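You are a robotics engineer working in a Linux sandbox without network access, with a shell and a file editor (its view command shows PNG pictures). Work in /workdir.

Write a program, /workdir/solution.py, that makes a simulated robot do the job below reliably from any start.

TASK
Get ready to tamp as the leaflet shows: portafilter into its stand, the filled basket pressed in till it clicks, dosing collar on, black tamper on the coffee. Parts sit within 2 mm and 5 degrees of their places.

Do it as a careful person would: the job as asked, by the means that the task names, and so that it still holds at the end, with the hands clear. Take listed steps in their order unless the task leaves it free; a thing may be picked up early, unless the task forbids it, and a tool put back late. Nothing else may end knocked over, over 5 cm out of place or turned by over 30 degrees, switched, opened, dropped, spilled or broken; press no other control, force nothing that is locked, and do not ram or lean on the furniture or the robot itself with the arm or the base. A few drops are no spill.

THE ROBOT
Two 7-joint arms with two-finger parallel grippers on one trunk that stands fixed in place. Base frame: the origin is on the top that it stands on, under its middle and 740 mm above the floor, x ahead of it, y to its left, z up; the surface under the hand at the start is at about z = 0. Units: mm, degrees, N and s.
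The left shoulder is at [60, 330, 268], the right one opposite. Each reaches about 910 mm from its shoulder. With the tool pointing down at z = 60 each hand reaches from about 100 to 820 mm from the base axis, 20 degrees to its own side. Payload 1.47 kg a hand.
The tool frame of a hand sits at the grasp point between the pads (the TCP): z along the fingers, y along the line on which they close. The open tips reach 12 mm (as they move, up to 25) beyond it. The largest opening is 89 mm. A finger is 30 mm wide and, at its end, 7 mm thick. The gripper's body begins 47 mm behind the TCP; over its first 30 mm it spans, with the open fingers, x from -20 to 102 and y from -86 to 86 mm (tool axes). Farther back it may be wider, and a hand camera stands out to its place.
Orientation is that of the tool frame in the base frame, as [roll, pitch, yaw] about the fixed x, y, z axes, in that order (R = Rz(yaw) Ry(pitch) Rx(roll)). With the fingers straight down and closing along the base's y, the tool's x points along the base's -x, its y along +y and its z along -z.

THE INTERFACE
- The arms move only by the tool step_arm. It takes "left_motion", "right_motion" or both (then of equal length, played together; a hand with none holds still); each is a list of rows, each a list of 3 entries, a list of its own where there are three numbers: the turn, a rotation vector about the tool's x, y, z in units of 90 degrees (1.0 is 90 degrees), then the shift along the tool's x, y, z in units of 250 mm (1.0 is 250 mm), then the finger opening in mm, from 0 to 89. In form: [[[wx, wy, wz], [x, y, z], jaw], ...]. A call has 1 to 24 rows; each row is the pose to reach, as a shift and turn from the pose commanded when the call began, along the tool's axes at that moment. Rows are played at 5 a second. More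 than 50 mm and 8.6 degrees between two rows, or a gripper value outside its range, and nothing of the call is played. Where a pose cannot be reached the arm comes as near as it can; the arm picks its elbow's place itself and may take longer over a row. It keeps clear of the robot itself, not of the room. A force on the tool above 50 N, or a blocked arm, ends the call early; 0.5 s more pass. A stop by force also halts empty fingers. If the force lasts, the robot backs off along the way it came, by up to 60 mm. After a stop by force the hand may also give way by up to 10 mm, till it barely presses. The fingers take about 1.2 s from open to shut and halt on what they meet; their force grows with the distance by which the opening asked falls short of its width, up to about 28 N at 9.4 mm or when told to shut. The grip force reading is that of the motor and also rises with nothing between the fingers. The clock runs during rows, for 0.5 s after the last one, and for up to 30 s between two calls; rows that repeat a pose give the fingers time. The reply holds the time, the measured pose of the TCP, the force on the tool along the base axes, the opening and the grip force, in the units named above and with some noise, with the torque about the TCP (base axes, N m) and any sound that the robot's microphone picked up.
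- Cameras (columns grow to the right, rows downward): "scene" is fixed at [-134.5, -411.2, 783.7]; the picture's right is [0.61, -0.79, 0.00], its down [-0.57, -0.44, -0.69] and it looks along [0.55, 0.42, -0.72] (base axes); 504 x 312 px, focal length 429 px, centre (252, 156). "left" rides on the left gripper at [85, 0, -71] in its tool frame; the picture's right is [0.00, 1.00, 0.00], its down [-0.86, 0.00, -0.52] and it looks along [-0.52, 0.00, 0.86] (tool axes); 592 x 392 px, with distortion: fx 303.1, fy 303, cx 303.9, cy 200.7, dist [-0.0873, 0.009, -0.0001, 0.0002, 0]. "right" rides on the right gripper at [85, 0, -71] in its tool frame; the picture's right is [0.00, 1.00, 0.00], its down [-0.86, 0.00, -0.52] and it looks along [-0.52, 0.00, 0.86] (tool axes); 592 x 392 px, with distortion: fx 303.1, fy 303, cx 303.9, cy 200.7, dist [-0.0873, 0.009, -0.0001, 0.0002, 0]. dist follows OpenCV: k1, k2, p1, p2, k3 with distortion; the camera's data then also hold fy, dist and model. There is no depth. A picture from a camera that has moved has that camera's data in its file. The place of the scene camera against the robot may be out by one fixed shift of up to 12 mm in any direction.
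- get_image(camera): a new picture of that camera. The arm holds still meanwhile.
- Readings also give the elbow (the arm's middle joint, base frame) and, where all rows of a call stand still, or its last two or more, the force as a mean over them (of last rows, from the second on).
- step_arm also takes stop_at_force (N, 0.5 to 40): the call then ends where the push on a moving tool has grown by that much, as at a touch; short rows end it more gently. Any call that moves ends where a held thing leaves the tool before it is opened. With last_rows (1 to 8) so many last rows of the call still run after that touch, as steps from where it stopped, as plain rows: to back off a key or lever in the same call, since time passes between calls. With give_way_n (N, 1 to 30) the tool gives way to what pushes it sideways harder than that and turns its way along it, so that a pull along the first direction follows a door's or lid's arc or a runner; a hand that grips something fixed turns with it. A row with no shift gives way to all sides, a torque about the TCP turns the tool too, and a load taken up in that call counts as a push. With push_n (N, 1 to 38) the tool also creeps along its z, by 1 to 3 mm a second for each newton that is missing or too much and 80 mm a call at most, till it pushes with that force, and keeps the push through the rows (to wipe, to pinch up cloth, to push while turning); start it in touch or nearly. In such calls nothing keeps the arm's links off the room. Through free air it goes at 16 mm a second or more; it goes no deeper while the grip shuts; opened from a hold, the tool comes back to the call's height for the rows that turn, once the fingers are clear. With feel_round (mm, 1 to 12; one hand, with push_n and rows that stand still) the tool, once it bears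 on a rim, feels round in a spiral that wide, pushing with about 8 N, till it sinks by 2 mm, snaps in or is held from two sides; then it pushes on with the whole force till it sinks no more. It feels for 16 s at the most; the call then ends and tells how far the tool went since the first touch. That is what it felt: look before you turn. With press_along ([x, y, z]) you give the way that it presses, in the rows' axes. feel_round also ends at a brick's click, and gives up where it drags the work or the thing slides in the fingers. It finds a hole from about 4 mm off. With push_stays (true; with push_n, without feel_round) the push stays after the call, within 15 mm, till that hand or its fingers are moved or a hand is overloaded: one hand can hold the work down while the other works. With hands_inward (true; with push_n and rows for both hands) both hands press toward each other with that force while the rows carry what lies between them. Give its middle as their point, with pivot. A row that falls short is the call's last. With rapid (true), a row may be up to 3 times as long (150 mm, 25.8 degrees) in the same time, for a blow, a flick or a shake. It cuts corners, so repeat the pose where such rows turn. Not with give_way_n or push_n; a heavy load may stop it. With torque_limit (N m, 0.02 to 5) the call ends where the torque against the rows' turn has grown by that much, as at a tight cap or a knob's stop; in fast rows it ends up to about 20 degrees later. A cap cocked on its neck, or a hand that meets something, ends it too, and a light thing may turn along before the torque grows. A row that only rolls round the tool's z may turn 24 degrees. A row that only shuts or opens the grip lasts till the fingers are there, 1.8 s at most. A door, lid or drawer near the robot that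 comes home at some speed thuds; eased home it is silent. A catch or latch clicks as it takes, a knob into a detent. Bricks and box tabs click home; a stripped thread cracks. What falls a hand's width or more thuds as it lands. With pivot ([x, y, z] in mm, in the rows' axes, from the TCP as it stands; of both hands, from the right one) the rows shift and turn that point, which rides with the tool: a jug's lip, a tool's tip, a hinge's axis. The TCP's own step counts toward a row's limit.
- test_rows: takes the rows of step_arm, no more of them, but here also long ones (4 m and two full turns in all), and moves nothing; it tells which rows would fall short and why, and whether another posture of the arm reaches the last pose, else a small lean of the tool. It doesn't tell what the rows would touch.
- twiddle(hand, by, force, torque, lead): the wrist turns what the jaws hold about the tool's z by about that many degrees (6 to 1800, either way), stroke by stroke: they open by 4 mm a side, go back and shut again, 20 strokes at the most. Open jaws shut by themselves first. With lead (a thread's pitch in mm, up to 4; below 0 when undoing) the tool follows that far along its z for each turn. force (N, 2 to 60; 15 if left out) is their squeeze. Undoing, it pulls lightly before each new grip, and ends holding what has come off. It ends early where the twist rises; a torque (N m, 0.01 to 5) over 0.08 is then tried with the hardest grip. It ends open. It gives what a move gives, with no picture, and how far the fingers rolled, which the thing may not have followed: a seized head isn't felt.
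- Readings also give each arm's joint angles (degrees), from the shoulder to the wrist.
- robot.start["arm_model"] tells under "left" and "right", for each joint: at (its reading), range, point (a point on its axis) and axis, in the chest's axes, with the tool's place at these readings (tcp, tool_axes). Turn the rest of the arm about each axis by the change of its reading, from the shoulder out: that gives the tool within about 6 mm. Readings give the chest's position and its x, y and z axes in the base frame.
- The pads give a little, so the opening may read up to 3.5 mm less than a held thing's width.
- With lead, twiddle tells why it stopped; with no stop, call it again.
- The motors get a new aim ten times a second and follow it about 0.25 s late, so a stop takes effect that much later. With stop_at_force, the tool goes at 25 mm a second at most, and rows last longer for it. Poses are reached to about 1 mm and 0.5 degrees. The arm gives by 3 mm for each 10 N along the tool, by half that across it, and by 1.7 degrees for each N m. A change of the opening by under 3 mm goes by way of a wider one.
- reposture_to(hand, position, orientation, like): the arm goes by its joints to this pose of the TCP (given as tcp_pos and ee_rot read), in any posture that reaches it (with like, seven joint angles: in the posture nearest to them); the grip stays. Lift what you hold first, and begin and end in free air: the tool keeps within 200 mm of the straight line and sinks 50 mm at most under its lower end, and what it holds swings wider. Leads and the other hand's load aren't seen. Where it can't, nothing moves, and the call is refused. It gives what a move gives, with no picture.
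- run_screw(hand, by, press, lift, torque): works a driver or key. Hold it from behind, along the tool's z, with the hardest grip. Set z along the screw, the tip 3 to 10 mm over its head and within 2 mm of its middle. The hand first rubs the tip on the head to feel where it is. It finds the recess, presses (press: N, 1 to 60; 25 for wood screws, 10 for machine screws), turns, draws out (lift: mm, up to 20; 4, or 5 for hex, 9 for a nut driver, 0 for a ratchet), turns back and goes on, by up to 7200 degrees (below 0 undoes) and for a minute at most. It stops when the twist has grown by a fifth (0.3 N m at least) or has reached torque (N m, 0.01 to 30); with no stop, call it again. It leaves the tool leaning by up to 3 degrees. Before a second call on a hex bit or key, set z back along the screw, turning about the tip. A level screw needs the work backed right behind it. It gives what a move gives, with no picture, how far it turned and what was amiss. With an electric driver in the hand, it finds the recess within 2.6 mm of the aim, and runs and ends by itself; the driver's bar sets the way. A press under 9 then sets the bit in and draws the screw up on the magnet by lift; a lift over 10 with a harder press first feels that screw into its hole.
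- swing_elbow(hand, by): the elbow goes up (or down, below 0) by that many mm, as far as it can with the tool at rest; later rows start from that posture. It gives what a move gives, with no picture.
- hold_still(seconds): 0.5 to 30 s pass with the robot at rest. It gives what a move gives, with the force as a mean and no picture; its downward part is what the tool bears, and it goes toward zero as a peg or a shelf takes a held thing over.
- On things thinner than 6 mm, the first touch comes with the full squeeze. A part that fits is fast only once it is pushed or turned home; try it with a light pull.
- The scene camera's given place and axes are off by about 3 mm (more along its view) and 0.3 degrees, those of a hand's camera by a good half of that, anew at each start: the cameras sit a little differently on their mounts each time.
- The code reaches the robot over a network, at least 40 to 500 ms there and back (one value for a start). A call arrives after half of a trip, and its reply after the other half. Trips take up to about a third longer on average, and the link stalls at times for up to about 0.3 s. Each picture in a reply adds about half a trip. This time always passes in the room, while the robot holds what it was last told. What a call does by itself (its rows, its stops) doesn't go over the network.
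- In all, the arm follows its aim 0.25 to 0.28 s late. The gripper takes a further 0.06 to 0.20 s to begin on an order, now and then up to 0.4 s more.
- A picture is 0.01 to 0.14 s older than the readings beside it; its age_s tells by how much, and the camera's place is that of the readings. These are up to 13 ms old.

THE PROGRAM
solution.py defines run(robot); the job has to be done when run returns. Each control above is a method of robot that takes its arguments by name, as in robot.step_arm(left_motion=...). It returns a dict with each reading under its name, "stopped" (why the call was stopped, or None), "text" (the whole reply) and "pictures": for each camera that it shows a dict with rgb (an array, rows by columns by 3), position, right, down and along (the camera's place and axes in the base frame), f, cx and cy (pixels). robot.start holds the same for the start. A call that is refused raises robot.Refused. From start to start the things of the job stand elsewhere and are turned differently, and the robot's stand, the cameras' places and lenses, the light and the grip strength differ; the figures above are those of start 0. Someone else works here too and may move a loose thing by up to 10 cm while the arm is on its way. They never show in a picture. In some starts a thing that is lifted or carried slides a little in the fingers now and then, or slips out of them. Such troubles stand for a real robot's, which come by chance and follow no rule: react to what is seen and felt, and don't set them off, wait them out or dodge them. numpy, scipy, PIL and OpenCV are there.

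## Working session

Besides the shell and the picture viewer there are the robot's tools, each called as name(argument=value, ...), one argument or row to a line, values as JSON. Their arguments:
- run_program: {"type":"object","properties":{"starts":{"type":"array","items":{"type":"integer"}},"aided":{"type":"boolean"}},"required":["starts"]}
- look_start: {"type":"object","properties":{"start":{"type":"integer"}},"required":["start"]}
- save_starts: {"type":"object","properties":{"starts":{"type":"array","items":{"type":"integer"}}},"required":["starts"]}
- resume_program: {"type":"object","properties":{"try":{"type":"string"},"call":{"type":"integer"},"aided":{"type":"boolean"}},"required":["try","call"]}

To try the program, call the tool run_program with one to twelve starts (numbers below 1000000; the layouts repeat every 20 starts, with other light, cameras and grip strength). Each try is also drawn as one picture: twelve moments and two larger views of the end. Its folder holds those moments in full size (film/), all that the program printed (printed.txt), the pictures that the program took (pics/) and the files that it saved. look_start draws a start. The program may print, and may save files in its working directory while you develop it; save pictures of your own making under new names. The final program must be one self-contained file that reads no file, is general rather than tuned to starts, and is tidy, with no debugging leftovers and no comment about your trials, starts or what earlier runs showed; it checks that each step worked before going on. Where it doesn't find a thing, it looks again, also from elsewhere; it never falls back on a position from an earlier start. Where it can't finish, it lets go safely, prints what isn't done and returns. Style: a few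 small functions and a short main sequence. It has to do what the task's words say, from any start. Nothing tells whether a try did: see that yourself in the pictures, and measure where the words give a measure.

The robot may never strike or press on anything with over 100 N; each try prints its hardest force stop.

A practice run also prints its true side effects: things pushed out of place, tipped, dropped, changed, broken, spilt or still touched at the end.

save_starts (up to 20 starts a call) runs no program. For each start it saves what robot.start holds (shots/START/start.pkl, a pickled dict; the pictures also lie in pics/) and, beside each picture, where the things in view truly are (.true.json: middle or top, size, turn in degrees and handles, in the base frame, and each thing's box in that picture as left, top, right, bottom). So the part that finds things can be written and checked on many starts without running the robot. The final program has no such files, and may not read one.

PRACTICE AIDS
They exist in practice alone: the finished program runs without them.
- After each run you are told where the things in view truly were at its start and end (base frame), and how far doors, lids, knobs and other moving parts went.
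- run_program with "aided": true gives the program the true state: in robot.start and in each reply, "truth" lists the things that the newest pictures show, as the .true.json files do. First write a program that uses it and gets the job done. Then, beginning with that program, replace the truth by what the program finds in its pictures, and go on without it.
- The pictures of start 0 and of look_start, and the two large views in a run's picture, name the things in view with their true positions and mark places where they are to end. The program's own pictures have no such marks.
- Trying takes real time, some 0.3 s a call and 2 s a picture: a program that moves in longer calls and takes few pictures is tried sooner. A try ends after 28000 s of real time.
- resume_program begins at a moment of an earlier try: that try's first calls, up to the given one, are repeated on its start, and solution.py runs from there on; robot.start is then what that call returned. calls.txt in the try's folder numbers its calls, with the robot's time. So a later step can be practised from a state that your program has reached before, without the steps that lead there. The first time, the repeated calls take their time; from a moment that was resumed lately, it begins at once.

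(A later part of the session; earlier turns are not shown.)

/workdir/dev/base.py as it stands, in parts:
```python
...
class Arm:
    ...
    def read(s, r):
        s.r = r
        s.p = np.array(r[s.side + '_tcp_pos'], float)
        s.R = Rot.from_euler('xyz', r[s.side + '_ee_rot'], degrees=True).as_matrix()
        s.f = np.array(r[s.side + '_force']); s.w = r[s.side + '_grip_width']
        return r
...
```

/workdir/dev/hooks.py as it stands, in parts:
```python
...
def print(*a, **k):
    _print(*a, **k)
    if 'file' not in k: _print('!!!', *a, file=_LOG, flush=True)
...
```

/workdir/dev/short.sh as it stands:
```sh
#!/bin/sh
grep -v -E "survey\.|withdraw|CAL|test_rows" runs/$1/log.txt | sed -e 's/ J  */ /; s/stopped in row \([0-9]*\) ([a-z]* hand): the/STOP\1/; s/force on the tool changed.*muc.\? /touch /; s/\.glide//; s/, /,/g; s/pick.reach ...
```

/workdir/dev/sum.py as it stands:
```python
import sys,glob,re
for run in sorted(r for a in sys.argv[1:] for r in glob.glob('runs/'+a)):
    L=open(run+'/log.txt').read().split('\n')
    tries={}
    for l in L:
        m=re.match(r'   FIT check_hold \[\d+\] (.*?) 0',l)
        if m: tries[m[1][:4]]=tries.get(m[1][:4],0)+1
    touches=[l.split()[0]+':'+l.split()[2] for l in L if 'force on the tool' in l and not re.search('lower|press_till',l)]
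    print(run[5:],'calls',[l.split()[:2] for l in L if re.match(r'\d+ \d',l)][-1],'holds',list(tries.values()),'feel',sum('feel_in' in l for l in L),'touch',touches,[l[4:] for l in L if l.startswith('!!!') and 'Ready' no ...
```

run_program(
  starts=[100,101,102,103,104,105,106,107,114,116,117,118],
  aided=true,
)

```text
start 100: the program ran to its end; ended at 621 s after 331 calls; force stops 0; side effects: none; picture: runs/032_start100/film.png
truly, at the start (base frame, mm): tamping stand middle [353.0, 9.0, 28.0], turned -101.0 degrees; bottomless portafilter middle [325.0, 278.0, 21.0], turned -81.0 degrees; dosing collar middle [426.0, -137.0, 22.0], turned 150.0 degrees; black tamper middle [385.0, -313.0, 49.0], turned 158.0 degrees; filled coffee basket middle [260.0, -238.0, 20.0], turned -66.0 degrees; tamping fittings board middle [340.0, -190.0, 4.0], turned -90.0 degrees; empty filter basket middle [280.0, -138.0, 20.0], turned -90.0 degrees; tamping parts board middle [340.0, 210.0, 4.0], turned -90.0 degrees; tamping leaflet middle [598.0, 1.0, 133.0], turned -92.0 degrees
truly, at the end (base frame, mm): tamping stand middle [353.0, 9.0, 28.0], turned -101.0 degrees; bottomless portafilter middle [336.0, 13.0, 53.0], turned -101.0 degrees; dosing collar middle [400.0, 0.0, 75.0], turned 148.0 degrees; filled coffee basket middle [400.0, 0.0, 56.0], turned -74.0 degrees; green t-shirt middle [252.0, 633.0, 44.0], its own corners (two of the hem, then the upper outer ends) [[244.0, 727.0, 4.0], [271.0, 623.0, 2.0], [123.0, 714.0, 12.0], [312.0, 702.0, 1.0]], the middle of its top edge [220.0, 523.0, 4.0], 12% lying open; tamping parts board middle [340.0, 210.0, 4.0], turned -90.0 degrees; tamping fittings board middle [340.0, -190.0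, 4.0], turned -90.0 degrees
filled basket: the filled basket does not go home
tamper: the tamper is not in the hand
Ready to tamp.

start 101: the program ran to its end; ended at 311 s after 204 calls; force stops 0; side effects: none; picture: runs/032_start101/film.png
truly, at the start (base frame, mm): tamping stand middle [315.0, -39.0, 28.0], turned -89.0 degrees; bottomless portafilter middle [206.0, 101.0, 19.0], turned 76.0 degrees; dosing collar middle [398.0, -175.0, 22.0], turned -82.0 degrees; black tamper middle [411.0, -311.0, 52.0], turned 21.0 degrees; filled coffee basket middle [291.0, -364.0, 17.0], turned 129.0 degrees; tamping leaflet middle [612.0, -130.0, 133.0], turned -88.0 degrees; empty filter basket middle [283.0, -188.0, 20.0], turned -82.0 degrees; tamping fittings board middle [350.0, -232.0, 4.0], turned -82.0 degrees; tamping parts board middle [340.0, 157.0, 4.0], turned -98.0 degrees
truly, at the end (base frame, mm): tamping stand middle [315.0, -39.0, 28.0], turned -89.0 degrees; bottomless portafilter middle [297.0, -40.0, 53.0], turned -89.0 degrees; dosing collar middle [362.0, -38.0, 75.0], turned -81.0 degrees; black tamper middle [362.0, -38.0, 100.0], turned 37.0 degrees; filled coffee basket middle [363.0, -38.0, 56.0], turned 145.0 degrees; green t-shirt middle [253.0, 583.0, 44.0], its own corners (two of the hem, then the upper outer ends) [[244.0, 677.0, 4.0], [272.0, 573.0, 2.0], [124.0, 664.0, 12.0], [312.0, 652.0, 1.0]], the middle of its top edge [220.0, 473.0, 4.0], 12% lying open; tamping fittings board middle [350.0, -232.0, 4.0], turned -82.0 degrees; empty filter basket middle [283.0, -188.0, 20.0], turned -82.0 degrees
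Ready to tamp.

start 102: the program ran to its end; ended at 422 s after 234 calls; force stops 0; side effects: none; picture: runs/032_start102/film.png
truly, at the start (base frame, mm): tamping stand middle [302.0, 57.0, 28.0], turned -77.0 degrees; bottomless portafilter middle [310.0, 247.0, 21.0], turned 105.0 degrees; dosing collar middle [331.0, -114.0, 22.0], turned 3.0 degrees; black tamper middle [283.0, -280.0, 44.0], turned -132.0 degrees; filled coffee basket middle [173.0, -214.0, 20.0], turned 99.0 degrees; tamping leaflet middle [550.0, 51.0, 133.0], turned -90.0 degrees; tamping parts board middle [294.0, 273.0, 4.0], turned -84.0 degrees; tamping fittings board middle [290.0, -140.0, 4.0], turned -90.0 degrees; empty filter basket middle [230.0, -88.0, 20.0], turned -90.0 degrees
truly, at the end (base frame, mm): tamping stand middle [302.0, 57.0, 28.0], turned -77.0 degrees; bottomless portafilter middle [285.0, 53.0, 53.0], turned -77.0 degrees; dosing collar middle [348.0, 68.0, 75.0], turned 29.0 degrees; black tamper middle [348.0, 68.0, 100.0], turned -105.0 degrees; filled coffee basket middle [348.0, 68.0, 56.0], turned 96.0 degrees; green t-shirt middle [202.0, 683.0, 44.0], its own corners (two of the hem, then the upper outer ends) [[194.0, 777.0, 4.0], [221.0, 673.0, 2.0], [73.0, 764.0, 12.0], [262.0, 752.0, 1.0]], the middle of its top edge [170.0, 573.0, 4.0], 12% lying open; tamping parts board middle [294.0, 273.0, 4.0], turned -84.0 degrees
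portafilter: the portafilter is not in the hand
Ready to tamp.

start 103: the program ran to its end; ended at 380 s after 207 calls; force stops 0; side effects: none; picture: runs/032_start103/film.png
truly, at the start (base frame, mm): tamping stand middle [277.0, -30.0, 28.0], turned -88.0 degrees; bottomless portafilter middle [292.0, 274.0, 19.0], turned 23.0 degrees; dosing collar middle [181.0, -351.0, 20.0], turned -158.0 degrees; black tamper middle [394.0, -336.0, 52.0], turned -105.0 degrees; filled coffee basket middle [293.0, -310.0, 20.0], turned -21.0 degrees; tamping leaflet middle [545.0, -36.0, 133.0], turned -90.0 degrees; tamping parts board middle [285.0, 159.0, 4.0], turned -95.0 degrees; tamping fittings board middle [290.0, -257.0, 4.0], turned -92.0 degrees
truly, at the end (base frame, mm): tamping stand middle [277.0, -30.0, 28.0], turned -88.0 degrees; bottomless portafilter middle [260.0, -31.0, 53.0], turned -88.0 degrees; dosing collar middle [325.0, -29.0, 75.0], turned -157.0 degrees; black tamper middle [325.0, -29.0, 100.0], turned -89.0 degrees; filled coffee basket middle [325.0, -29.0, 56.0], turned -20.0 degrees; green t-shirt middle [203.0, 583.0, 44.0], its own corners (two of the hem, then the upper outer ends) [[194.0, 677.0, 4.0], [222.0, 573.0, 2.0], [74.0, 664.0, 12.0], [262.0, 652.0, 1.0]], the middle of its top edge [170.0, 473.0, 4.0], 12% lying open; tamping fittings board middle [290.0, -257.0, 4.0], turned -92.0 degrees; empty filter basket middle [232.0, -203.0, 20.0], turned -92.0 degrees
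Ready to tamp.

start 104: the program ran to its end; ended at 370 s after 214 calls; force stops 0; side effects: none; picture: runs/032_start104/film.png
truly, at the start (base frame, mm): tamping stand middle [265.0, 8.0, 28.0], turned -97.0 degrees; bottomless portafilter middle [229.0, 282.0, 21.0], turned -38.0 degrees; dosing collar middle [391.0, -150.0, 22.0], turned 104.0 degrees; black tamper middle [292.0, -313.0, 49.0], turned 47.0 degrees; filled coffee basket middle [183.0, -315.0, 17.0], turned -139.0 degrees; tamping leaflet middle [569.0, -50.0, 133.0], turned -91.0 degrees; tamping parts board middle [309.0, 216.0, 4.0], turned -90.0 degrees; tamping fittings board middle [290.0, -190.0, 4.0], turned -90.0 degrees; empty filter basket middle [230.0, -138.0, 20.0], turned -90.0 degrees
truly, at the end (base frame, mm): tamping stand middle [265.0, 8.0, 28.0], turned -97.0 degrees; bottomless portafilter middle [247.0, 10.0, 53.0], turned -97.0 degrees; dosing collar middle [311.0, 1.0, 75.0], turned 97.0 degrees; black tamper middle [312.0, 1.0, 100.0], turned 72.0 degrees; filled coffee basket middle [311.0, 1.0, 56.0], turned -145.0 degrees; green t-shirt middle [202.0, 633.0, 44.0], its own corners (two of the hem, then the upper outer ends) [[194.0, 727.0, 4.0], [221.0, 623.0, 2.0], [73.0, 714.0, 12.0], [262.0, 702.0, 1.0]], the middle of its top edge [170.0, 523.0, 4.0], 12% lying open; tamping parts board middle [309.0, 216.0, 4.0], turned -90.0 degrees; tamping fittings board middle [290.0, -190.0, 4.0], turned -90.0 degrees
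Ready to tamp.

start 105: the program ran to its end; ended at 346 s after 205 calls; force stops 0; side effects: none; picture: runs/032_start105/film.png
truly, at the start (base frame, mm): tamping stand middle [323.0, 3.0, 28.0], turned -87.0 degrees; bottomless portafilter middle [302.0, 178.0, 21.0], turned 55.0 degrees; dosing collar middle [186.0, -155.0, 19.0], turned -3.0 degrees; black tamper middle [399.0, -352.0, 44.0], turned -98.0 degrees; filled coffee basket middle [203.0, -273.0, 18.0], turned -102.0 degrees; tamping leaflet middle [595.0, 10.0, 133.0], turned -92.0 degrees; tamping parts board middle [335.0, 208.0, 4.0], turned -90.0 degrees; tamping fittings board middle [340.0, -190.0, 4.0], turned -90.0 degrees; empty filter basket middle [280.0, -138.0, 20.0], turned -90.0 degrees
truly, at the end (base frame, mm): tamping stand middle [323.0, 3.0, 28.0], turned -87.0 degrees; bottomless portafilter middle [305.0, 1.0, 53.0], turned -86.0 degrees; dosing collar middle [369.0, 5.0, 75.0], turned -13.0 degrees; black tamper middle [369.0, 6.0, 100.0], turned -81.0 degrees; filled coffee basket middle [370.0, 5.0, 56.0], turned -174.0 degrees; green t-shirt middle [252.0, 633.0, 44.0], its own corners (two of the hem, then the upper outer ends) [[244.0, 727.0, 4.0], [271.0, 623.0, 2.0], [123.0, 714.0, 12.0], [312.0, 702.0, 1.0]], the middle of its top edge [220.0, 523.0, 4.0], 12% lying open; tamping parts board middle [335.0, 208.0, 4.0], turned -90.0 degrees; tamping fittings board middle [340.0, -190.0, 4.0], turned -90.0 degrees
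Ready to tamp.

start 106: the program ran to its end; ended at 344 s after 224 calls; force stops 0; side effects: none; picture: runs/032_start106/film.png
truly, at the start (base frame, mm): tamping stand middle [336.0, 113.0, 28.0], turned -88.0 degrees; bottomless portafilter middle [273.0, 329.0, 21.0], turned -37.0 degrees; dosing collar middle [343.0, -173.0, 22.0], turned -114.0 degrees; black tamper middle [491.0, -176.0, 48.0], turned -50.0 degrees; filled coffee basket middle [225.0, -152.0, 20.0], turned 126.0 degrees; tamping fittings board middle [341.0, -90.0, 4.0], turned -89.0 degrees; tamping leaflet middle [614.0, 94.0, 133.0], turned -88.0 degrees; tamping parts board middle [340.0, 310.0, 4.0], turned -90.0 degrees; empty filter basket middle [280.0, -39.0, 20.0], turned -89.0 degrees
truly, at the end (base frame, mm): tamping stand middle [336.0, 113.0, 28.0], turned -88.0 degrees; bottomless portafilter middle [318.0, 111.0, 53.0], turned -87.0 degrees; dosing collar middle [383.0, 115.0, 75.0], turned -97.0 degrees; black tamper middle [383.0, 115.0, 100.0], turned -47.0 degrees; filled coffee basket middle [384.0, 115.0, 56.0], turned 129.0 degrees; tamping parts board middle [340.0, 310.0, 4.0], turned -90.0 degrees
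Ready to tamp.

start 107: the program ran to its end; ended at 342 s after 219 calls; force stops 0; side effects: none; picture: runs/032_start107/film.png
truly, at the start (base frame, mm): tamping stand middle [301.0, 6.0, 28.0], turned 103.0 degrees; bottomless portafilter middle [240.0, 247.0, 21.0], turned 26.0 degrees; dosing collar middle [430.0, -167.0, 22.0], turned 41.0 degrees; black tamper middle [341.0, -304.0, 52.0], turned -163.0 degrees; filled coffee basket middle [218.0, -299.0, 20.0], turned 178.0 degrees; tamping leaflet middle [608.0, -18.0, 133.0], turned -93.0 degrees; tamping fittings board middle [349.0, -209.0, 4.0], turned -95.0 degrees; empty filter basket middle [294.0, -152.0, 20.0], turned -95.0 degrees; tamping parts board middle [332.0, 227.0, 4.0], turned -83.0 degrees
truly, at the end (base frame, mm): tamping stand middle [301.0, 6.0, 28.0], turned 103.0 degrees; bottomless portafilter middle [319.0, 9.0, 53.0], turned 102.0 degrees; dosing collar middle [255.0, -5.0, 75.0], turned 41.0 degrees; black tamper middle [255.0, -4.0, 100.0], turned -135.0 degrees; filled coffee basket middle [255.0, -5.0, 56.0], turned 178.0 degrees; green t-shirt middle [253.0, 633.0, 44.0], its own corners (two of the hem, then the upper outer ends) [[244.0, 727.0, 4.0], [272.0, 623.0, 2.0], [124.0, 714.0, 12.0], [312.0, 702.0, 1.0]], the middle of its top edge [220.0, 523.0, 4.0], 12% lying open; tamping parts board middle [332.0, 227.0, 4.0], turned -83.0 degrees; tamping fittings board middle [349.0, -209.0, 4.0], turned -95.0 degrees
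dosing collar: the dosing collar is not where it was expected
Ready to tamp.

start 114: the program ran to its end; ended at 399 s after 237 calls; force stops 0; side effects: none; picture: runs/032_start114/film.png
truly, at the start (base frame, mm): tamping stand middle [223.0, 0.0, 28.0], turned -82.0 degrees; bottomless portafilter middle [247.0, 216.0, 21.0], turned 39.0 degrees; dosing collar middle [440.0, -142.0, 22.0], turned -131.0 degrees; black tamper middle [386.0, -293.0, 52.0], turned 104.0 degrees; filled coffee basket middle [263.0, -258.0, 20.0], turned -22.0 degrees; tamping leaflet middle [617.0, 19.0, 133.0], turned -89.0 degrees; tamping fittings board middle [340.0, -190.0, 4.0], turned -90.0 degrees; empty filter basket middle [280.0, -138.0, 20.0], turned -90.0 degrees; tamping parts board middle [335.0, 213.0, 4.0], turned -86.0 degrees
truly, at the end (base frame, mm): tamping stand middle [223.0, 0.0, 28.0], turned -82.0 degrees; bottomless portafilter middle [206.0, -3.0, 53.0], turned -81.0 degrees; dosing collar middle [271.0, 7.0, 75.0], turned -138.0 degrees; black tamper middle [270.0, 7.0, 100.0], turned 126.0 degrees; filled coffee basket middle [270.0, 7.0, 56.0], turned -34.0 degrees; green t-shirt middle [252.0, 633.0, 44.0], its own corners (two of the hem, then the upper outer ends) [[244.0, 727.0, 4.0], [271.0, 623.0, 2.0], [123.0, 714.0, 12.0], [312.0, 702.0, 1.0]], the middle of its top edge [220.0, 523.0, 4.0], 12% lying open; tamping parts board middle [335.0, 213.0, 4.0], turned -86.0 degrees; tamping fittings board middle [340.0, -190.0, 4.0], turned -90.0 degrees
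filled basket: the filled basket is not where it was expected
Ready to tamp.

start 116: the program ran to its end; ended at 376 s after 217 calls; force stops 0; side effects: none; picture: runs/032_start116/film.png
truly, at the start (base frame, mm): tamping stand middle [310.0, -34.0, 28.0], turned -78.0 degrees; bottomless portafilter middle [204.0, 223.0, 21.0], turned 21.0 degrees; dosing collar middle [357.0, -166.0, 22.0], turned -175.0 degrees; black tamper middle [410.0, -272.0, 52.0], turned 161.0 degrees; filled coffee basket middle [89.0, -210.0, 12.0], turned 8.0 degrees; tamping leaflet middle [560.0, -40.0, 133.0], turned -90.0 degrees; tamping fittings board middle [290.0, -240.0, 4.0], turned -90.0 degrees; empty filter basket middle [230.0, -188.0, 20.0], turned -90.0 degrees; tamping parts board middle [294.0, 176.0, 4.0], turned -93.0 degrees
truly, at the end (base frame, mm): tamping stand middle [310.0, -34.0, 28.0], turned -78.0 degrees; bottomless portafilter middle [292.0, -37.0, 53.0], turned -79.0 degrees; dosing collar middle [356.0, -24.0, 75.0], turned -179.0 degrees; black tamper middle [357.0, -24.0, 100.0], turned 172.0 degrees; filled coffee basket middle [356.0, -24.0, 56.0], turned 4.0 degrees; green t-shirt middle [202.0, 583.0, 44.0], its own corners (two of the hem, then the upper outer ends) [[194.0, 677.0, 4.0], [221.0, 573.0, 2.0], [73.0, 664.0, 12.0], [262.0, 652.0, 1.0]], the middle of its top edge [170.0, 473.0, 4.0], 12% lying open; tamping fittings board middle [290.0, -240.0, 4.0], turned -90.0 degrees; empty filter basket middle [230.0, -188.0, 20.0], turned -90.0 degrees
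Ready to tamp.

start 117: the program ran to its end; ended at 351 s after 203 calls; force stops 0; side effects: none; picture: runs/032_start117/film.png
truly, at the start (base frame, mm): tamping stand middle [282.0, 24.0, 28.0], turned -89.0 degrees; bottomless portafilter middle [303.0, 312.0, 21.0], turned 124.0 degrees; dosing collar middle [388.0, -94.0, 20.0], turned -91.0 degrees; black tamper middle [364.0, -202.0, 52.0], turned -157.0 degrees; filled coffee basket middle [195.0, -243.0, 20.0], turned -35.0 degrees; tamping leaflet middle [560.0, 10.0, 133.0], turned -90.0 degrees; tamping parts board middle [311.0, 229.0, 4.0], turned -83.0 degrees; tamping fittings board middle [285.0, -186.0, 4.0], turned -90.0 degrees; empty filter basket middle [225.0, -133.0, 20.0], turned -90.0 degrees
truly, at the end (base frame, mm): tamping stand middle [282.0, 24.0, 28.0], turned -89.0 degrees; bottomless portafilter middle [264.0, 23.0, 53.0], turned -89.0 degrees; dosing collar middle [330.0, 24.0, 75.0], turned -91.0 degrees; black tamper middle [330.0, 24.0, 100.0], turned -140.0 degrees; filled coffee basket middle [330.0, 24.0, 56.0], turned -35.0 degrees; green t-shirt middle [202.0, 633.0, 44.0], its own corners (two of the hem, then the upper outer ends) [[194.0, 727.0, 4.0], [221.0, 623.0, 2.0], [73.0, 714.0, 12.0], [262.0, 702.0, 1.0]], the middle of its top edge [170.0, 523.0, 4.0], 12% lying open; tamping parts board middle [311.0, 229.0, 4.0], turned -83.0 degrees; tamping fittings board middle [285.0, -186.0, 4.0], turned -90.0 degrees
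Ready to tamp.

start 118: the program ran to its end; ended at 374 s after 230 calls; force stops 0; side effects: none; picture: runs/032_start118/film.png
truly, at the start (base frame, mm): tamping stand middle [351.0, 10.0, 28.0], turned -91.0 degrees; bottomless portafilter middle [260.0, 335.0, 19.0], turned -9.0 degrees; dosing collar middle [223.0, -328.0, 18.0], turned -132.0 degrees; black tamper middle [470.0, -276.0, 52.0], turned -44.0 degrees; filled coffee basket middle [172.0, -197.0, 12.0], turned -117.0 degrees; tamping leaflet middle [609.0, 24.0, 133.0], turned -88.0 degrees; tamping fittings board middle [359.0, -193.0, 4.0], turned -89.0 degrees; tamping parts board middle [347.0, 220.0, 4.0], turned -88.0 degrees; empty filter basket middle [298.0, -142.0, 20.0], turned -89.0 degrees
truly, at the end (base frame, mm): tamping stand middle [351.0, 10.0, 28.0], turned -91.0 degrees; bottomless portafilter middle [333.0, 10.0, 53.0], turned -91.0 degrees; dosing collar middle [398.0, 8.0, 75.0], turned -59.0 degrees; black tamper middle [399.0, 8.0, 100.0], turned -31.0 degrees; filled coffee basket middle [398.0, 9.0, 56.0], turned -120.0 degrees; green t-shirt middle [252.0, 633.0, 44.0], its own corners (two of the hem, then the upper outer ends) [[244.0, 727.0, 4.0], [271.0, 623.0, 2.0], [123.0, 714.0, 12.0], [312.0, 702.0, 1.0]], the middle of its top edge [220.0, 523.0, 4.0], 12% lying open; tamping parts board middle [347.0, 220.0, 4.0], turned -88.0 degrees; tamping fittings board middle [359.0, -193.0, 4.0], turned -89.0 degrees
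filled basket: the filled basket is not where it was expected
dosing collar: the upturned collar is not where it was expected
Ready to tamp.
```

```bash
cd /workdir && python3 dev/sum.py '032_*' | cut -c1-220; python3 dev/t_fin.py '032_*'; sh dev/short.sh 032_start100 | grep -v -E "SEARCH|carry" | sed -n '36,110p' | cut -c1-150
```

```text
032_start100 calls ['331', '620.4'] holds [6, 22, 7, 7] feel 0 touch ['159:put_back.glide'] ['filled basket: the filled basket does not go home', 'tamper: the tamper is not in the hand'] OK
032_start101 calls ['204', '311.0'] holds [7, 5, 6, 6] feel 0 touch [] [] OK
032_start102 calls ['234', '422.2'] holds [8, 5, 7, 6] feel 0 touch [] ['portafilter: the portafilter is not in the hand'] OK
032_start103 calls ['207', '379.6'] holds [6, 5, 6, 7] feel 0 touch [] [] OK
032_start104 calls ['214', '370.1'] holds [6, 5, 7, 7] feel 1 touch [] [] OK
032_start105 calls ['205', '345.9'] holds [7, 5, 6, 6] feel 0 touch [] [] OK
032_start106 calls ['224', '343.5'] holds [7, 5, 7, 6] feel 0 touch [] [] OK
032_start107 calls ['219', '341.7'] holds [6, 5, 7, 6] feel 0 touch [] ['dosing collar: the dosing collar is not where it was expected'] OK
032_start114 calls ['237', '398.6'] holds [6, 6, 7, 8] feel 1 touch [] ['filled basket: the filled basket is not where it was expected'] OK
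032_start116 calls ['217', '376.2'] holds [6, 5, 6, 8] feel 1 touch [] [] OK
032_start117 calls ['203', '350.5'] holds [6, 5, 6, 7] feel 0 touch [] [] OK
032_start118 calls ['230', '373.4'] holds [6, 5, 7, 7] feel 0 touch [] ['filled basket: the filled basket is not where it was expected', 'dosing collar: the upturned collar is not where it was expected'] OK
100 stack vis [ 0.  -0.2] true [0.2 0.1] tamper vis [0.3 0.3] true [0.2 0.1] 0.60
101 stack vis [-0.4  0. ] true [-0.2  0.2] tamper vis [-0.7  0.3] true [-0.7  0.2] 0.64
102 stack vis [-0.3 -0.2] true [-0.4  0.4] tamper vis [0.3 0.1] true [-0.4  0.4] 0.61
103 stack vis [ 0.4 -0.7] true [ 0.3 -0.7] tamper vis [ 0.6 -0.3] true [ 0.3 -0.7] 0.58
104 stack vis [-0.5 -0.6] true [-1.2 -1.3] tamper vis [ 0.4 -1. ] true [-0.2 -1.2] 0.50
105 stack vis [-0.2 -0.2] true [-1.2 -0.4] tamper vis [-0.6  0.5] true [-1.6  0.6] 0.49
106 stack vis [0.1 0.3] true [-0.2  0.3] tamper vis [-0.4  0.5] true [-0.7  0.4] 0.51
107 stack vis [-0.8 -0. ] true [-0.4  0.4] tamper vis [-0.8 -0.6] true [-0.6 -0.6] 0.65
114 stack vis [ 0.2 -0.4] true [0.3 0.3] tamper vis [-0.6  0.9] true [-0.2  0.4] 0.58
116 stack vis [ 0.2 -1. ] true [-0.6  0.2] tamper vis [0.8 0.2] true [0.4 0. ] 0.54
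117 stack vis [-0.  -0.1] true [ 0.3 -0.8] tamper vis [ 0.2 -0.4] true [ 0.3 -0.8] 0.55
118 stack vis [0.3 0.4] true [-0.7 -0.7] tamper vis [0.4 0.6] true [ 0.3 -1.2] 0.62
common rms stack [0.31, 0.27] tamper [0.48, 0.44]
   FIT check_hold [16] filled basket 0.66 [ 259.5 -238.6  114.5] tilt 0.1 moved [0.2 0.7] ERR [-0.5 -0.6  0.5  0.   0.1]
80 164.6 put.aim.travel r [378.7,63.6,161.5] [179.8,-6.2,-70.5] F [0.5,-0.1,-0.7] w 67.5 [52,14,1,111,-6,60,127]  
   FIT check_hold [17] filled basket 0.67 [380.2  62.8 125.2] tilt 3.6 moved [2.  3.8] ERR [ 0.5 -0.2  0.2  0.  -0.4]
   FIT aim [17] tamping stand 0.67 [400.4   0.2  -0.3] tilt 0.0 moved [1.  0.4] ERR [ 0.5  0.2 -0.3  0.1  0. ]
83 170.7 put.lower r [401.0,0.7,132.9] [176.4,-4.9,-70.7] F [0.0,-0.1,-0.7] w 67.1 
84 172.7 put.lower r [401.1,1.1,108.2] [176.3,-4.9,-70.6] F [-0.3,0.1,1.0] w 67.1 
   FIT check_hold [18] filled basket 0.63 [401.5   0.5  73. ] tilt 2.0 moved [1.1 2. ] ERR [ 0.1 -0.4  0.   0.  -1. ]
87 176.2 put.lower r [400.9,0.6,108.2] [174.8,-3.9,-70.5] F [-0.4,0.0,-0.4] w 67.1 
88 180.8 put.lower r [400.5,1.5,89.5] [175.0,-4.0,-70.5] F [-0.7,0.0,1.2] w 65.9 STOP18 force on the tool changed by as mu 
89 182.4 put.lower r [400.5,1.4,89.6] [174.9,-4.0,-70.6] F [-1.1,-0.2,0.4] w 65.9 STOP3 touch 
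   FIT check_hold [19] filled basket 0.64 [403.1   2.   57.2] tilt 7.5 moved [4.7 7.4] ERR [ 0.5  0.8  0.1  0.  -0.5]
92 186.1 put.lower.rise r [401.6,0.7,105.4] [174.9,-4.0,-70.5] F [-0.1,-0.2,-0.1] w 65.9 
   FIT check_hold [20] filled basket 0.64 [404.6   0.2  74.1] tilt 8.1 moved [1.4 1.3] ERR [ 0.9 -0.8  1.   0.   0.1]
95 189.7 put.lower r [403.3,0.5,104.6] [167.4,-0.8,-69.8] F [0.4,-0.5,0.3] w 65.9 
96 193.0 put.lower r [403.6,0.5,93.3] [167.5,-0.8,-69.7] F [-0.2,-0.4,0.7] w 65.9 STOP12 force on the tool changed by as mu 
97 194.2 put.lower.rise r [403.9,0.5,103.8] [167.5,-0.9,-69.8] F [0.1,-1.1,-0.2] w 65.9 
   FIT check_hold [21] filled basket 0.62 [402.1   0.2  72. ] tilt 0.6 moved [0.5 0.5] ERR [ 0.2 -0.9 -0.   0.   0.6]
100 197.6 put.lower r [402.1,0.9,104.1] [167.6,-1.3,-70.3] F [0.6,-0.3,-0.3] w 65.9 
101 200.9 put.lower r [400.9,1.6,93.5] [167.7,-1.3,-70.2] F [0.1,0.4,1.0] w 65.9 STOP12 force on the tool changed by as mu 
102 202.2 put.lower.rise r [401.7,1.1,105.2] [167.7,-1.3,-70.3] F [0.1,-0.1,-0.6] w 65.9 
   FIT check_hold [22] filled basket 0.59 [399.6   1.3  73.1] tilt 0.4 moved [0.6 0.4] ERR [0.6 0.3 0.1 0.  0.4]
105 205.6 put.lower r [402.4,-1.1,104.6] [167.8,-1.6,-70.3] F [0.6,-0.3,-0.6] w 65.9 
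106 209.1 put.lower r [401.9,0.0,93.9] [167.9,-1.8,-70.3] F [-0.5,-0.3,0.7] w 65.9 STOP12 force on the tool changed by as mu 
107 210.3 put.lower.rise r [401.9,-0.0,104.9] [167.8,-1.8,-70.3] F [-0.6,-1.0,-0.9] w 65.9 
   FIT check_hold [23] filled basket 0.62 [400.3   0.1  72.9] tilt 0.3 moved [0.2 0.3] ERR [ 0.3  0.1 -0.1  0.  -0.7]
110 213.7 put.lower r [402.8,2.4,103.8] [167.6,-1.3,-70.3] F [0.0,0.0,-0.2] w 65.9 
111 216.9 put.lower r [402.0,1.7,93.5] [167.7,-1.3,-70.3] F [0.2,-0.5,1.1] w 65.9 STOP11 force on the tool changed by as mu 
112 218.1 put.lower.rise r [401.9,1.7,104.4] [167.4,-1.4,-70.3] F [-0.3,1.2,-0.2] w 65.9 
   FIT check_hold [24] filled basket 0.60 [400.    1.8  72.1] tilt 0.3 moved [0.3 0.1] ERR [ 0.1 -0.2  0.1  0.   0.3]
115 221.5 put.lower r [401.2,1.0,104.3] [167.4,-1.4,-70.3] F [0.2,-0.1,-0.5] w 65.9 
116 224.9 put.lower r [401.3,0.2,93.8] [167.4,-1.4,-69.8] F [0.7,0.2,0.0] w 65.9 STOP12 force on the tool changed by as mu 
117 226.1 put.lower.rise r [401.2,0.2,105.0] [167.4,-1.4,-69.8] F [-0.1,0.3,-0.7] w 65.9 
   FIT check_hold [25] filled basket 0.61 [399.2   0.3  72.6] tilt 0.4 moved [0.1 0.1] ERR [ 0.3  0.2 -0.4  0.   0.4]
120 229.5 put.lower r [403.1,-0.2,104.9] [167.6,-1.9,-70.2] F [-0.2,0.0,-0.3] w 65.9 
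121 232.8 put.lower r [402.6,-0.3,93.8] [167.6,-1.9,-70.3] F [0.5,0.6,0.8] w 65.9 STOP12 force on the tool changed by as mu 
122 234.0 put.lower.rise r [402.0,-0.8,104.5] [167.6,-1.9,-70.3] F [0.3,1.1,-0.2] w 65.9 
   FIT check_hold [26] filled basket 0.60 [400.   -0.7  72.2] tilt 0.3 moved [0.3 0.2] ERR [ 0.1  0.3  0.2  0.  -0.7]
125 237.3 put.lower r [404.2,-0.2,104.4] [167.6,-1.9,-70.3] F [-0.9,-0.1,0.0] w 65.9 
126 240.7 put.lower r [404.9,0.8,93.7] [167.5,-1.9,-70.3] F [-0.9,-0.4,0.1] w 65.9 STOP12 force on the tool changed by as mu 
127 241.8 put.lower.rise r [403.9,-0.2,105.3] [167.6,-1.9,-70.3] F [0.0,0.3,0.3] w 65.9 
   FIT check_hold [27] filled basket 0.62 [402.3  -0.1  72.4] tilt 0.3 moved [0.2 0.1] ERR [ 0.3 -0.1 -0.6  0.  -0.7]
130 245.3 put.lower r [401.2,2.8,105.4] [168.0,-1.7,-69.8] F [0.6,0.9,-0.2] w 65.9 
131 249.0 put.lower r [401.5,2.2,93.2] [168.0,-1.7,-69.8] F [-1.3,0.4,1.3] w 65.9 STOP13 force on the tool changed by as mu 
132 250.2 put.lower.rise r [401.4,1.8,104.9] [168.0,-1.7,-69.8] F [0.1,0.2,-0.8] w 65.9 
   FIT check_hold [28] filled basket 0.59 [399.8   1.8  72.6] tilt 0.4 moved [0.3 0.2] ERR [-0.3 -0.3 -0.4  0.  -0.6]
135 253.6 put.lower r [401.6,-1.6,104.6] [168.0,-1.7,-70.3] F [0.7,-0.3,-0.8] w 65.9 
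136 256.9 put.lower r [401.8,-1.5,94.5] [168.0,-1.7,-70.3] F [0.2,0.2,-0.8] w 65.9 STOP11 force on the tool changed by as mu 
137 258.1 put.lower.rise r [400.6,-2.5,105.1] [167.7,-1.9,-70.3] F [0.9,0.0,0.4] w 65.9 
   FIT check_hold [29] filled basket 0.63 [399.2  -3.   73.4] tilt 0.5 moved [0.7 0.2] ERR [ 0.2 -0.9  0.4  0.  -0.5]
140 261.5 put.lower r [402.6,2.5,105.0] [167.5,-1.4,-70.3] F [0.2,0.3,0.3] w 65.9 
141 264.8 put.lower r [403.1,2.9,93.5] [167.5,-1.4,-70.3] F [1.2,-0.4,-0.1] w 65.9 STOP12 force on the tool changed by as mu 
142 266.1 put.lower.rise r [403.6,2.4,104.3] [167.5,-1.4,-70.3] F [0.7,-1.0,-1.2] w 65.9 
   FIT check_hold [30] filled basket 0.61 [401.5   2.3  72.2] tilt 0.2 moved [0.2 0.1] ERR [ 0.6 -0.7  0.2  0.   0.2]
145 269.5 put.lower r [400.8,0.2,103.9] [167.5,-1.4,-69.8] F [0.4,-0.9,-0.1] w 65.9 
146 273.0 put.lower r [400.8,0.5,93.9] [167.4,-1.4,-69.8] F [0.9,0.8,0.5] w 65.9 STOP13 force on the tool changed by as mu 
147 274.2 put.lower.rise r [399.9,-0.3,105.6] [167.5,-1.4,-69.8] F [-0.7,-0.3,0.1] w 65.9 
   FIT check_hold [31] filled basket 0.63 [398.2  -0.7  73.5] tilt 0.2 moved [0.1 0.3] ERR [ 0.1 -0.7  0.5  0.   0.2]
150 277.6 put.lower r [403.0,-1.7,105.1] [167.7,-1.9,-70.3] F [0.8,0.0,-0.1] w 65.9 
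151 280.6 put.lower r [403.1,-1.6,94.2] [167.7,-1.9,-70.3] F [0.4,0.5,-0.4] w 65.9 STOP11 force on the tool changed by as mu 
152 281.8 put.lower.rise r [403.2,-1.4,104.5] [167.7,-1.9,-70.3] F [-0.2,-0.4,-0.3] w 65.9 
!!! filled basket: the filled basket does not go home
153 283.4 put_back.lift.rise r [403.2,-1.4,147.3] [167.6,-1.9,-70.3] F [0.0,0.1,-0.2] w 65.9 
158 291.9 put_back.travel r [261.7,-238.8,154.7] [167.1,0.0,-90.0] F [0.3,-0.1,0.3] w 65.9 [20,-36,0,160,5,69,108]  
159 297.8 put_back r [261.9,-237.5,40.7] [167.0,0.0,-90.0] F [-0.1,-0.8,0.9] w 65.9 STOP8 touch 
160 299.4 put_back.let_go.set_jaw r [261.9,-237.6,40.7] [167.0,0.0,-90.0] F [0.2,0.3,0.4] w 88.3 
161 301.2 put_back.let_go r [271.6,-237.7,84.9] [167.1,0.0,-90.0] F [0.4,-0.5,-0.4] w 88.3 
162 302.4 put_back.let_go.set_jaw r [271.6,-237.7,85.1] [167.0,0.0,-90.0] F [0.6,0.4,-0.6] w 88.3 
165 309.7 hover_over.travel r [260.2,-237.9,168.5] [-179.3,1.1,-60.9] F [0.6,0.5,0.0] w 88.3 [25,-53,-1,168,0,65,85]  
   FIT hover_over [32] filled basket 1.64 [ 261.  -237.9   10.1] tilt 1.5 moved [2.6 2.6] ERR [ 0.8 -0.7  2.1  0.   1.5]
169 316.8 descend r [260.0,-237.2,83.8] [-179.3,-1.2,-60.9] F [-0.2,-0.7,0.3] w 88.3 
   FIT reach_round [33] filled basket 0.78 [ 260.6 -237.8    9.9] tilt 1.3 moved [0.5 0.2] ERR [ 0.4 -0.7  1.9  0.   1.3]
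   FIT reach_round [32,33] filled basket 0.78 [ 260.7 -238.    10.2] tilt 1.4 moved [0.4 0.1] ERR [ 0.5 -0.8  2.2  0.   1.4]
172 321.6 descend r [261.0,-237.5,45.3] [-179.8,-1.3,-60.9] F [1.5,-0.1,0.6] w 88.3 
173 323.9 pick.grip.set_jaw r [260.6,-237.6,45.1] [-179.8,-1.3,-60.9] F [-0.1,0.6,-1.3] w 68.5 
   FIT check_hold [34] filled basket 0.72 [ 260.8 -237.2    9.1] tilt 0.7 moved [1.4 0.8] ERR [ 0.7 -0.1  1.1  0.   0.7]
```

```bash
cd /workdir && grep -h -B1 "is not in the hand" runs/0{1,2,3}*/log.txt | grep -v -E '^!!!|^--' | awk '{print $3}' | sort | uniq -c | sort -rn | head; echo; for f in runs/0{2,3}*/log.txt; do grep -A1 -E "left the tool" $f | awk -v f=$f '/left the tool/{z=$7; w=$3} /^!!!/{print substr(f,6,14), w, z, $2}'; done | grep -v "lift.rise" | head -30; cat runs/0{1,2,3}*/printed.txt | grep -v Ready | sort | uniq -c | sort -rn | head -30
```

```text
     20 pick.lift.rise.glide
     17 pick.rise.glide
      7 aim.travel.carry.glide
      5 put.aim.travel
      1 put_back.rise.glide
      1 pick.set_jaw.glide
      1 fetch.turn_over.travel

021_start27/lo pick.rise.glide 144.4] portafilter:
021_start45/lo pick.rise.glide 119.1] portafilter:
021_start45/lo aim.travel.carry.glide 163.5] filled
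021_start45/lo pick.rise.glide 186.7] tamper:
021_start46/lo pick.rise.glide 148.7] filled
021_start46/lo pick.rise.glide 137.3] filled
021_start46/lo pick.rise.glide 121.3] filled
021_start50/lo pick.rise.glide 166.0] tamper:
021_start53/lo pick.rise.glide 182.4] tamper:
023_start58/lo aim.travel.carry.glide 157.8] dosing
023_start58/lo put_back.rise.glide 230.3] dosing
023_start58/lo aim.travel.carry.glide 167.6] dosing
023_start58/lo aim.travel.carry.glide 152.5] dosing
023_start62/lo pick.rise.glide 136.2] dosing
025_start46/lo aim.travel.carry.glide 154.5] filled
026_start46/lo fetch.turn_over.travel 213.9] filled
026_start46/lo aim.travel.carry.glide 168.6] filled
031_start98/lo aim.travel.carry.glide 159.6] dosing
     27 tamper: the tamper is no longer where it was
     24 filled basket: the filled basket is not in the hand
     19 filled basket: the filled basket is nowhere to be seen
     12 portafilter: the portafilter is not in the hand
     12 dosing collar: the upturned collar is not where it was expected
     11 dosing collar: the dosing collar is not in the hand
     10 tamper: the tamper is not in the hand
      8 portafilter: the tamping stand is no longer where it was
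      8 filled basket: the filled basket or the stand is nowhere to be seen
      6 filled basket: the filled basket is not where it was expected
      6 dosing collar: the dosing collar is no longer where it was
      5 filled basket: the filled basket is no longer where it was
      5 True
      5    .5 [-0.03 -0.22  1.2  -0.1   0.2   0.1 ]
      4 move0 [-0.03 -0.22  1.2  -0.1   0.2   0.1 ]
      4 dosing collar: the dosing collar is not where it was expected
      4 Not done: filled basket, dosing collar, tamper
      3 tamper: the tamper is not where it was expected
      3 still [ 0.04 -0.41  0.3  -0.1   0.2   0.1 ]
      3 portafilter: the portafilter or the stand is nowhere to be seen
      3 portafilter: the fingers do not get round the portafilter
      3 filled basket: the filled basket does not go home
      2 portafilter: the portafilter does not sit right
      2 filled basket: the filled basket did not go home (15.8 mm)
      2 Not done: tamper
      2 Not done: portafilter, filled basket, dosing collar, tamper
      2    TRUE tamping stan [302.0, 57.0, 28.0] -77.0 0 [0.0, 56.0]
      2    TRUE bottomless p [284.0, 52.0, 53.0] -77.0 0 [40.0, 66.0]
      1 up 255.5 [347.9, 68.7, 91.7] [178.9, 18.3, 44.2] F [-0.8, -0.4, -0.1] T [0.0, -0.01, -0.02] w 68.0  
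      1 tamper: the tamper or the stand is nowhere to be seen
```

```bash
cd /workdir && for f in runs/0{1,2,3}*/log.txt; do grep -B1 "is not in the hand" $f | grep -E "put.aim.travel|aim.travel.carry" | sed "s|^|${f:5:13} |" | cut -c1-150; done; for f in runs/0{2,3}*/log.txt; do awk -v f=$f '/pick.grip.set_jaw|pick.set_jaw/{t0=$2} /left the tool/{printf "%s:%.0fs ", substr(f,15,3), $2-t0}' $f; done
```

```text
014_start12/l 74 135.7 put.aim.travel r [295.1, 24.6, 183.1] [179.5, 11.5, -23.9] F [-1.0, -1.2, 0.7] w 28.6 J [49, -3, 3, 128, 13, 59, 68] stopped (r
014_start14/l 164 281.2 put.aim.travel r [247.2, 61.7, 241.4] [-180.0, -1.3, -67.0] F [0.0, -0.6, 0.7] w 0.0 J [61, -7, 4, 122, -1, 66, 132]  
014_start6/lo 197 360.9 put.aim.travel r [365.6, 170.1, 239.1] [180.0, -1.3, -72.9] F [-0.3, -0.3, 0.0] w 0.1 J [58, 23, 1, 84, -1, 73, 132]  
018_start22/l 98 178.3 put.aim.travel r [313.7, 23.6, 187.0] [-179.8, 12.8, 43.3] F [-0.1, -0.8, -2.4] w 0.0 J [52, 6, 2, 115, 2, 72, 9] stopped (righ
018_start31/l 89 138.2 put.aim.travel r [341.0, -421.2, 158.8] [-180.0, -0.9, -90.0] F [0.3, 0.5, 0.3] w 0.0 J [-19, -30, 1, 157, 0, 53, 73] stopped (
021_start45/l 98 167.7 aim.travel.carry.glide r [319.8, -232.4, 163.5] [167.0, 8.3, 19.8] F [-0.9, 0.4, 0.2] w 0.0 J  stopped in row 4 (right hand): t
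023_start58/l 147 266.8 aim.travel.carry.glide r [286.7, -295.0, 157.8] [-176.6, 13.8, 19.4] F [0.0, -0.1, 0.0] w 1.6 J  stopped in row 2 (right hand)
023_start58/l 238 473.0 aim.travel.carry.glide r [435.7, -312.6, 167.6] [-179.7, 0.7, -17.4] F [-0.1, 2.7, -0.8] w 0.1 J  stopped in row 14 (right han
023_start58/l 282 559.6 aim.travel.carry.glide r [373.7, -74.7, 152.5] [179.6, -13.5, -0.5] F [-0.1, -0.9, 0.5] w 3.1 J  stopped in row 5 (right hand)
025_start46/l 100 173.8 aim.travel.carry.glide r [266.0, -77.9, 154.5] [179.3, 1.0, -73.9] F [0.2, 0.4, -0.3] w 0.2 J  stopped in row 5 (right hand): 
026_start46/l 86 333.2 aim.travel.carry.glide l [312.9, 259.1, 168.6] [177.5, 20.3, 45.4] F [-0.1, -0.1, 0.5] w 0.0 J  stopped in row 3 (left hand): t
031_start98/l 165 272.7 aim.travel.carry.glide r [285.6, -292.6, 159.6] [-177.0, 11.9, 30.5] F [0.3, -0.4, 0.6] w 0.0 J  stopped in row 4 (right hand)
27/:4s 45/:3s 45/:8s 45/:4s 46/:5s 46/:4s 46/:4s 50/:4s 53/:3s 58/:10s 58/:6s 58/:18s 58/:22s 62/:5s 27/:4s 27/:4s 45/:3s 46/:4s 46/:8s 73/:4s 73/:4s 73/:4s 46/:20s 46/:4s 46/:10s 77/:4s 85/:4s 88/:4s 88/:5s 90/:5s 91/:4s 92/:3s 94/:4s 94/:4s 94/:4s 98/:8s 100:5s 102:4s 
```

```bash
cd /workdir && awk 'length>100{print FILENAME": "FNR": "length}' main.py; python3 -m pyflakes main.py 2>&1 | head; python3 - <<'EOF'
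import ast,re
s=open('/workdir/main.py').read(); t=ast.parse(s)
names=set()
for n in ast.walk(t):
    if isinstance(n,(ast.FunctionDef,ast.ClassDef)): names.add(n.name)
    if isinstance(n,ast.Name) and isinstance(n.ctx,ast.Store): names.add(n.id)
    if isinstance(n,ast.alias): names.add(n.asname or n.name)
    if isinstance(n,ast.arg): names.add(n.arg)
print([n for n in names if len(re.findall(r'\b'+n+r'\b',s))<2])
print(sorted(((n.end_lineno-n.lineno+1,n.name) for n in ast.walk(t) if isinstance(n,ast.FunctionDef)),reverse=True)[:8], sum(isinstance(n,ast.FunctionDef) for n in ast.walk(t)))
EOF
grep -n "#" main.py | grep -v -- "# -----" | cut -c1-130
```

```text
main.py: 361: 102
python3.13: No module named pyflakes
['run', '_eye']
[(29, 'fit'), (25, 'lower'), (23, 'survey'), (23, 'hover_over'), (20, 'likely_poses'), (18, 'reach_round'), (18, 'install'), (18, 'glide')] 92
167:    outline: Callable      # the edges that show from an eye in the part's frame
168:    marks: list            # (colour, points at one height that have it)
169:    posts: list            # (x, radius, top) of upright cylinders that cover it
171:    grip: tuple = (0, 0, 0)    # the point between the pads
172:    angles: tuple = (range(0, 360, 15), range(-28, 17, 4), [0])    # the tool's yaw, lean, roll
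173:    depth: float = 0.0     # how far that point lies beyond the TCP
174:    width: float = 0.0     # the opening that it is held with
175:    opening: float = 89.0  # the opening that goes round it
176:    rim: float = 0.0       # the height of the rim that takes the next part
177:    seat: float = 0.0      # the height of its foot over the foot of the part below
178:    catch: float = 3.0     # stopped higher than this above its seat, it stands on an edge
245:ACROSS = np.arange(-32, 32.1, 0.5)    # pixels searched across each edge
246:GOOD_FIT = 0.34                       # the share of an outline that must lie on edges
482:        camera = pose[:2, 0] + pose[2, 0] * pose[:2, 2] / (1 - pose[2, 2])    # once levelled
493:        low[5] = -10    # the wrist stays unflipped
617:FENCE = (440, 580)    # ahead of it the leaflet leans, to the sides there may be walls
848:    guide = STAND if below is PORTAFILTER else below    # steel shows poorly in the steel cup
891:        if arm.load is TAMPER:    # it has play in the parts round it
933:        if arm.load:    # else it has slipped, and may have dropped into its seat
935:    if arm.load and part is not BASKET:    # the basket rests high till it is pressed
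960:    failed = []    # tool poses that did not lead to success
```

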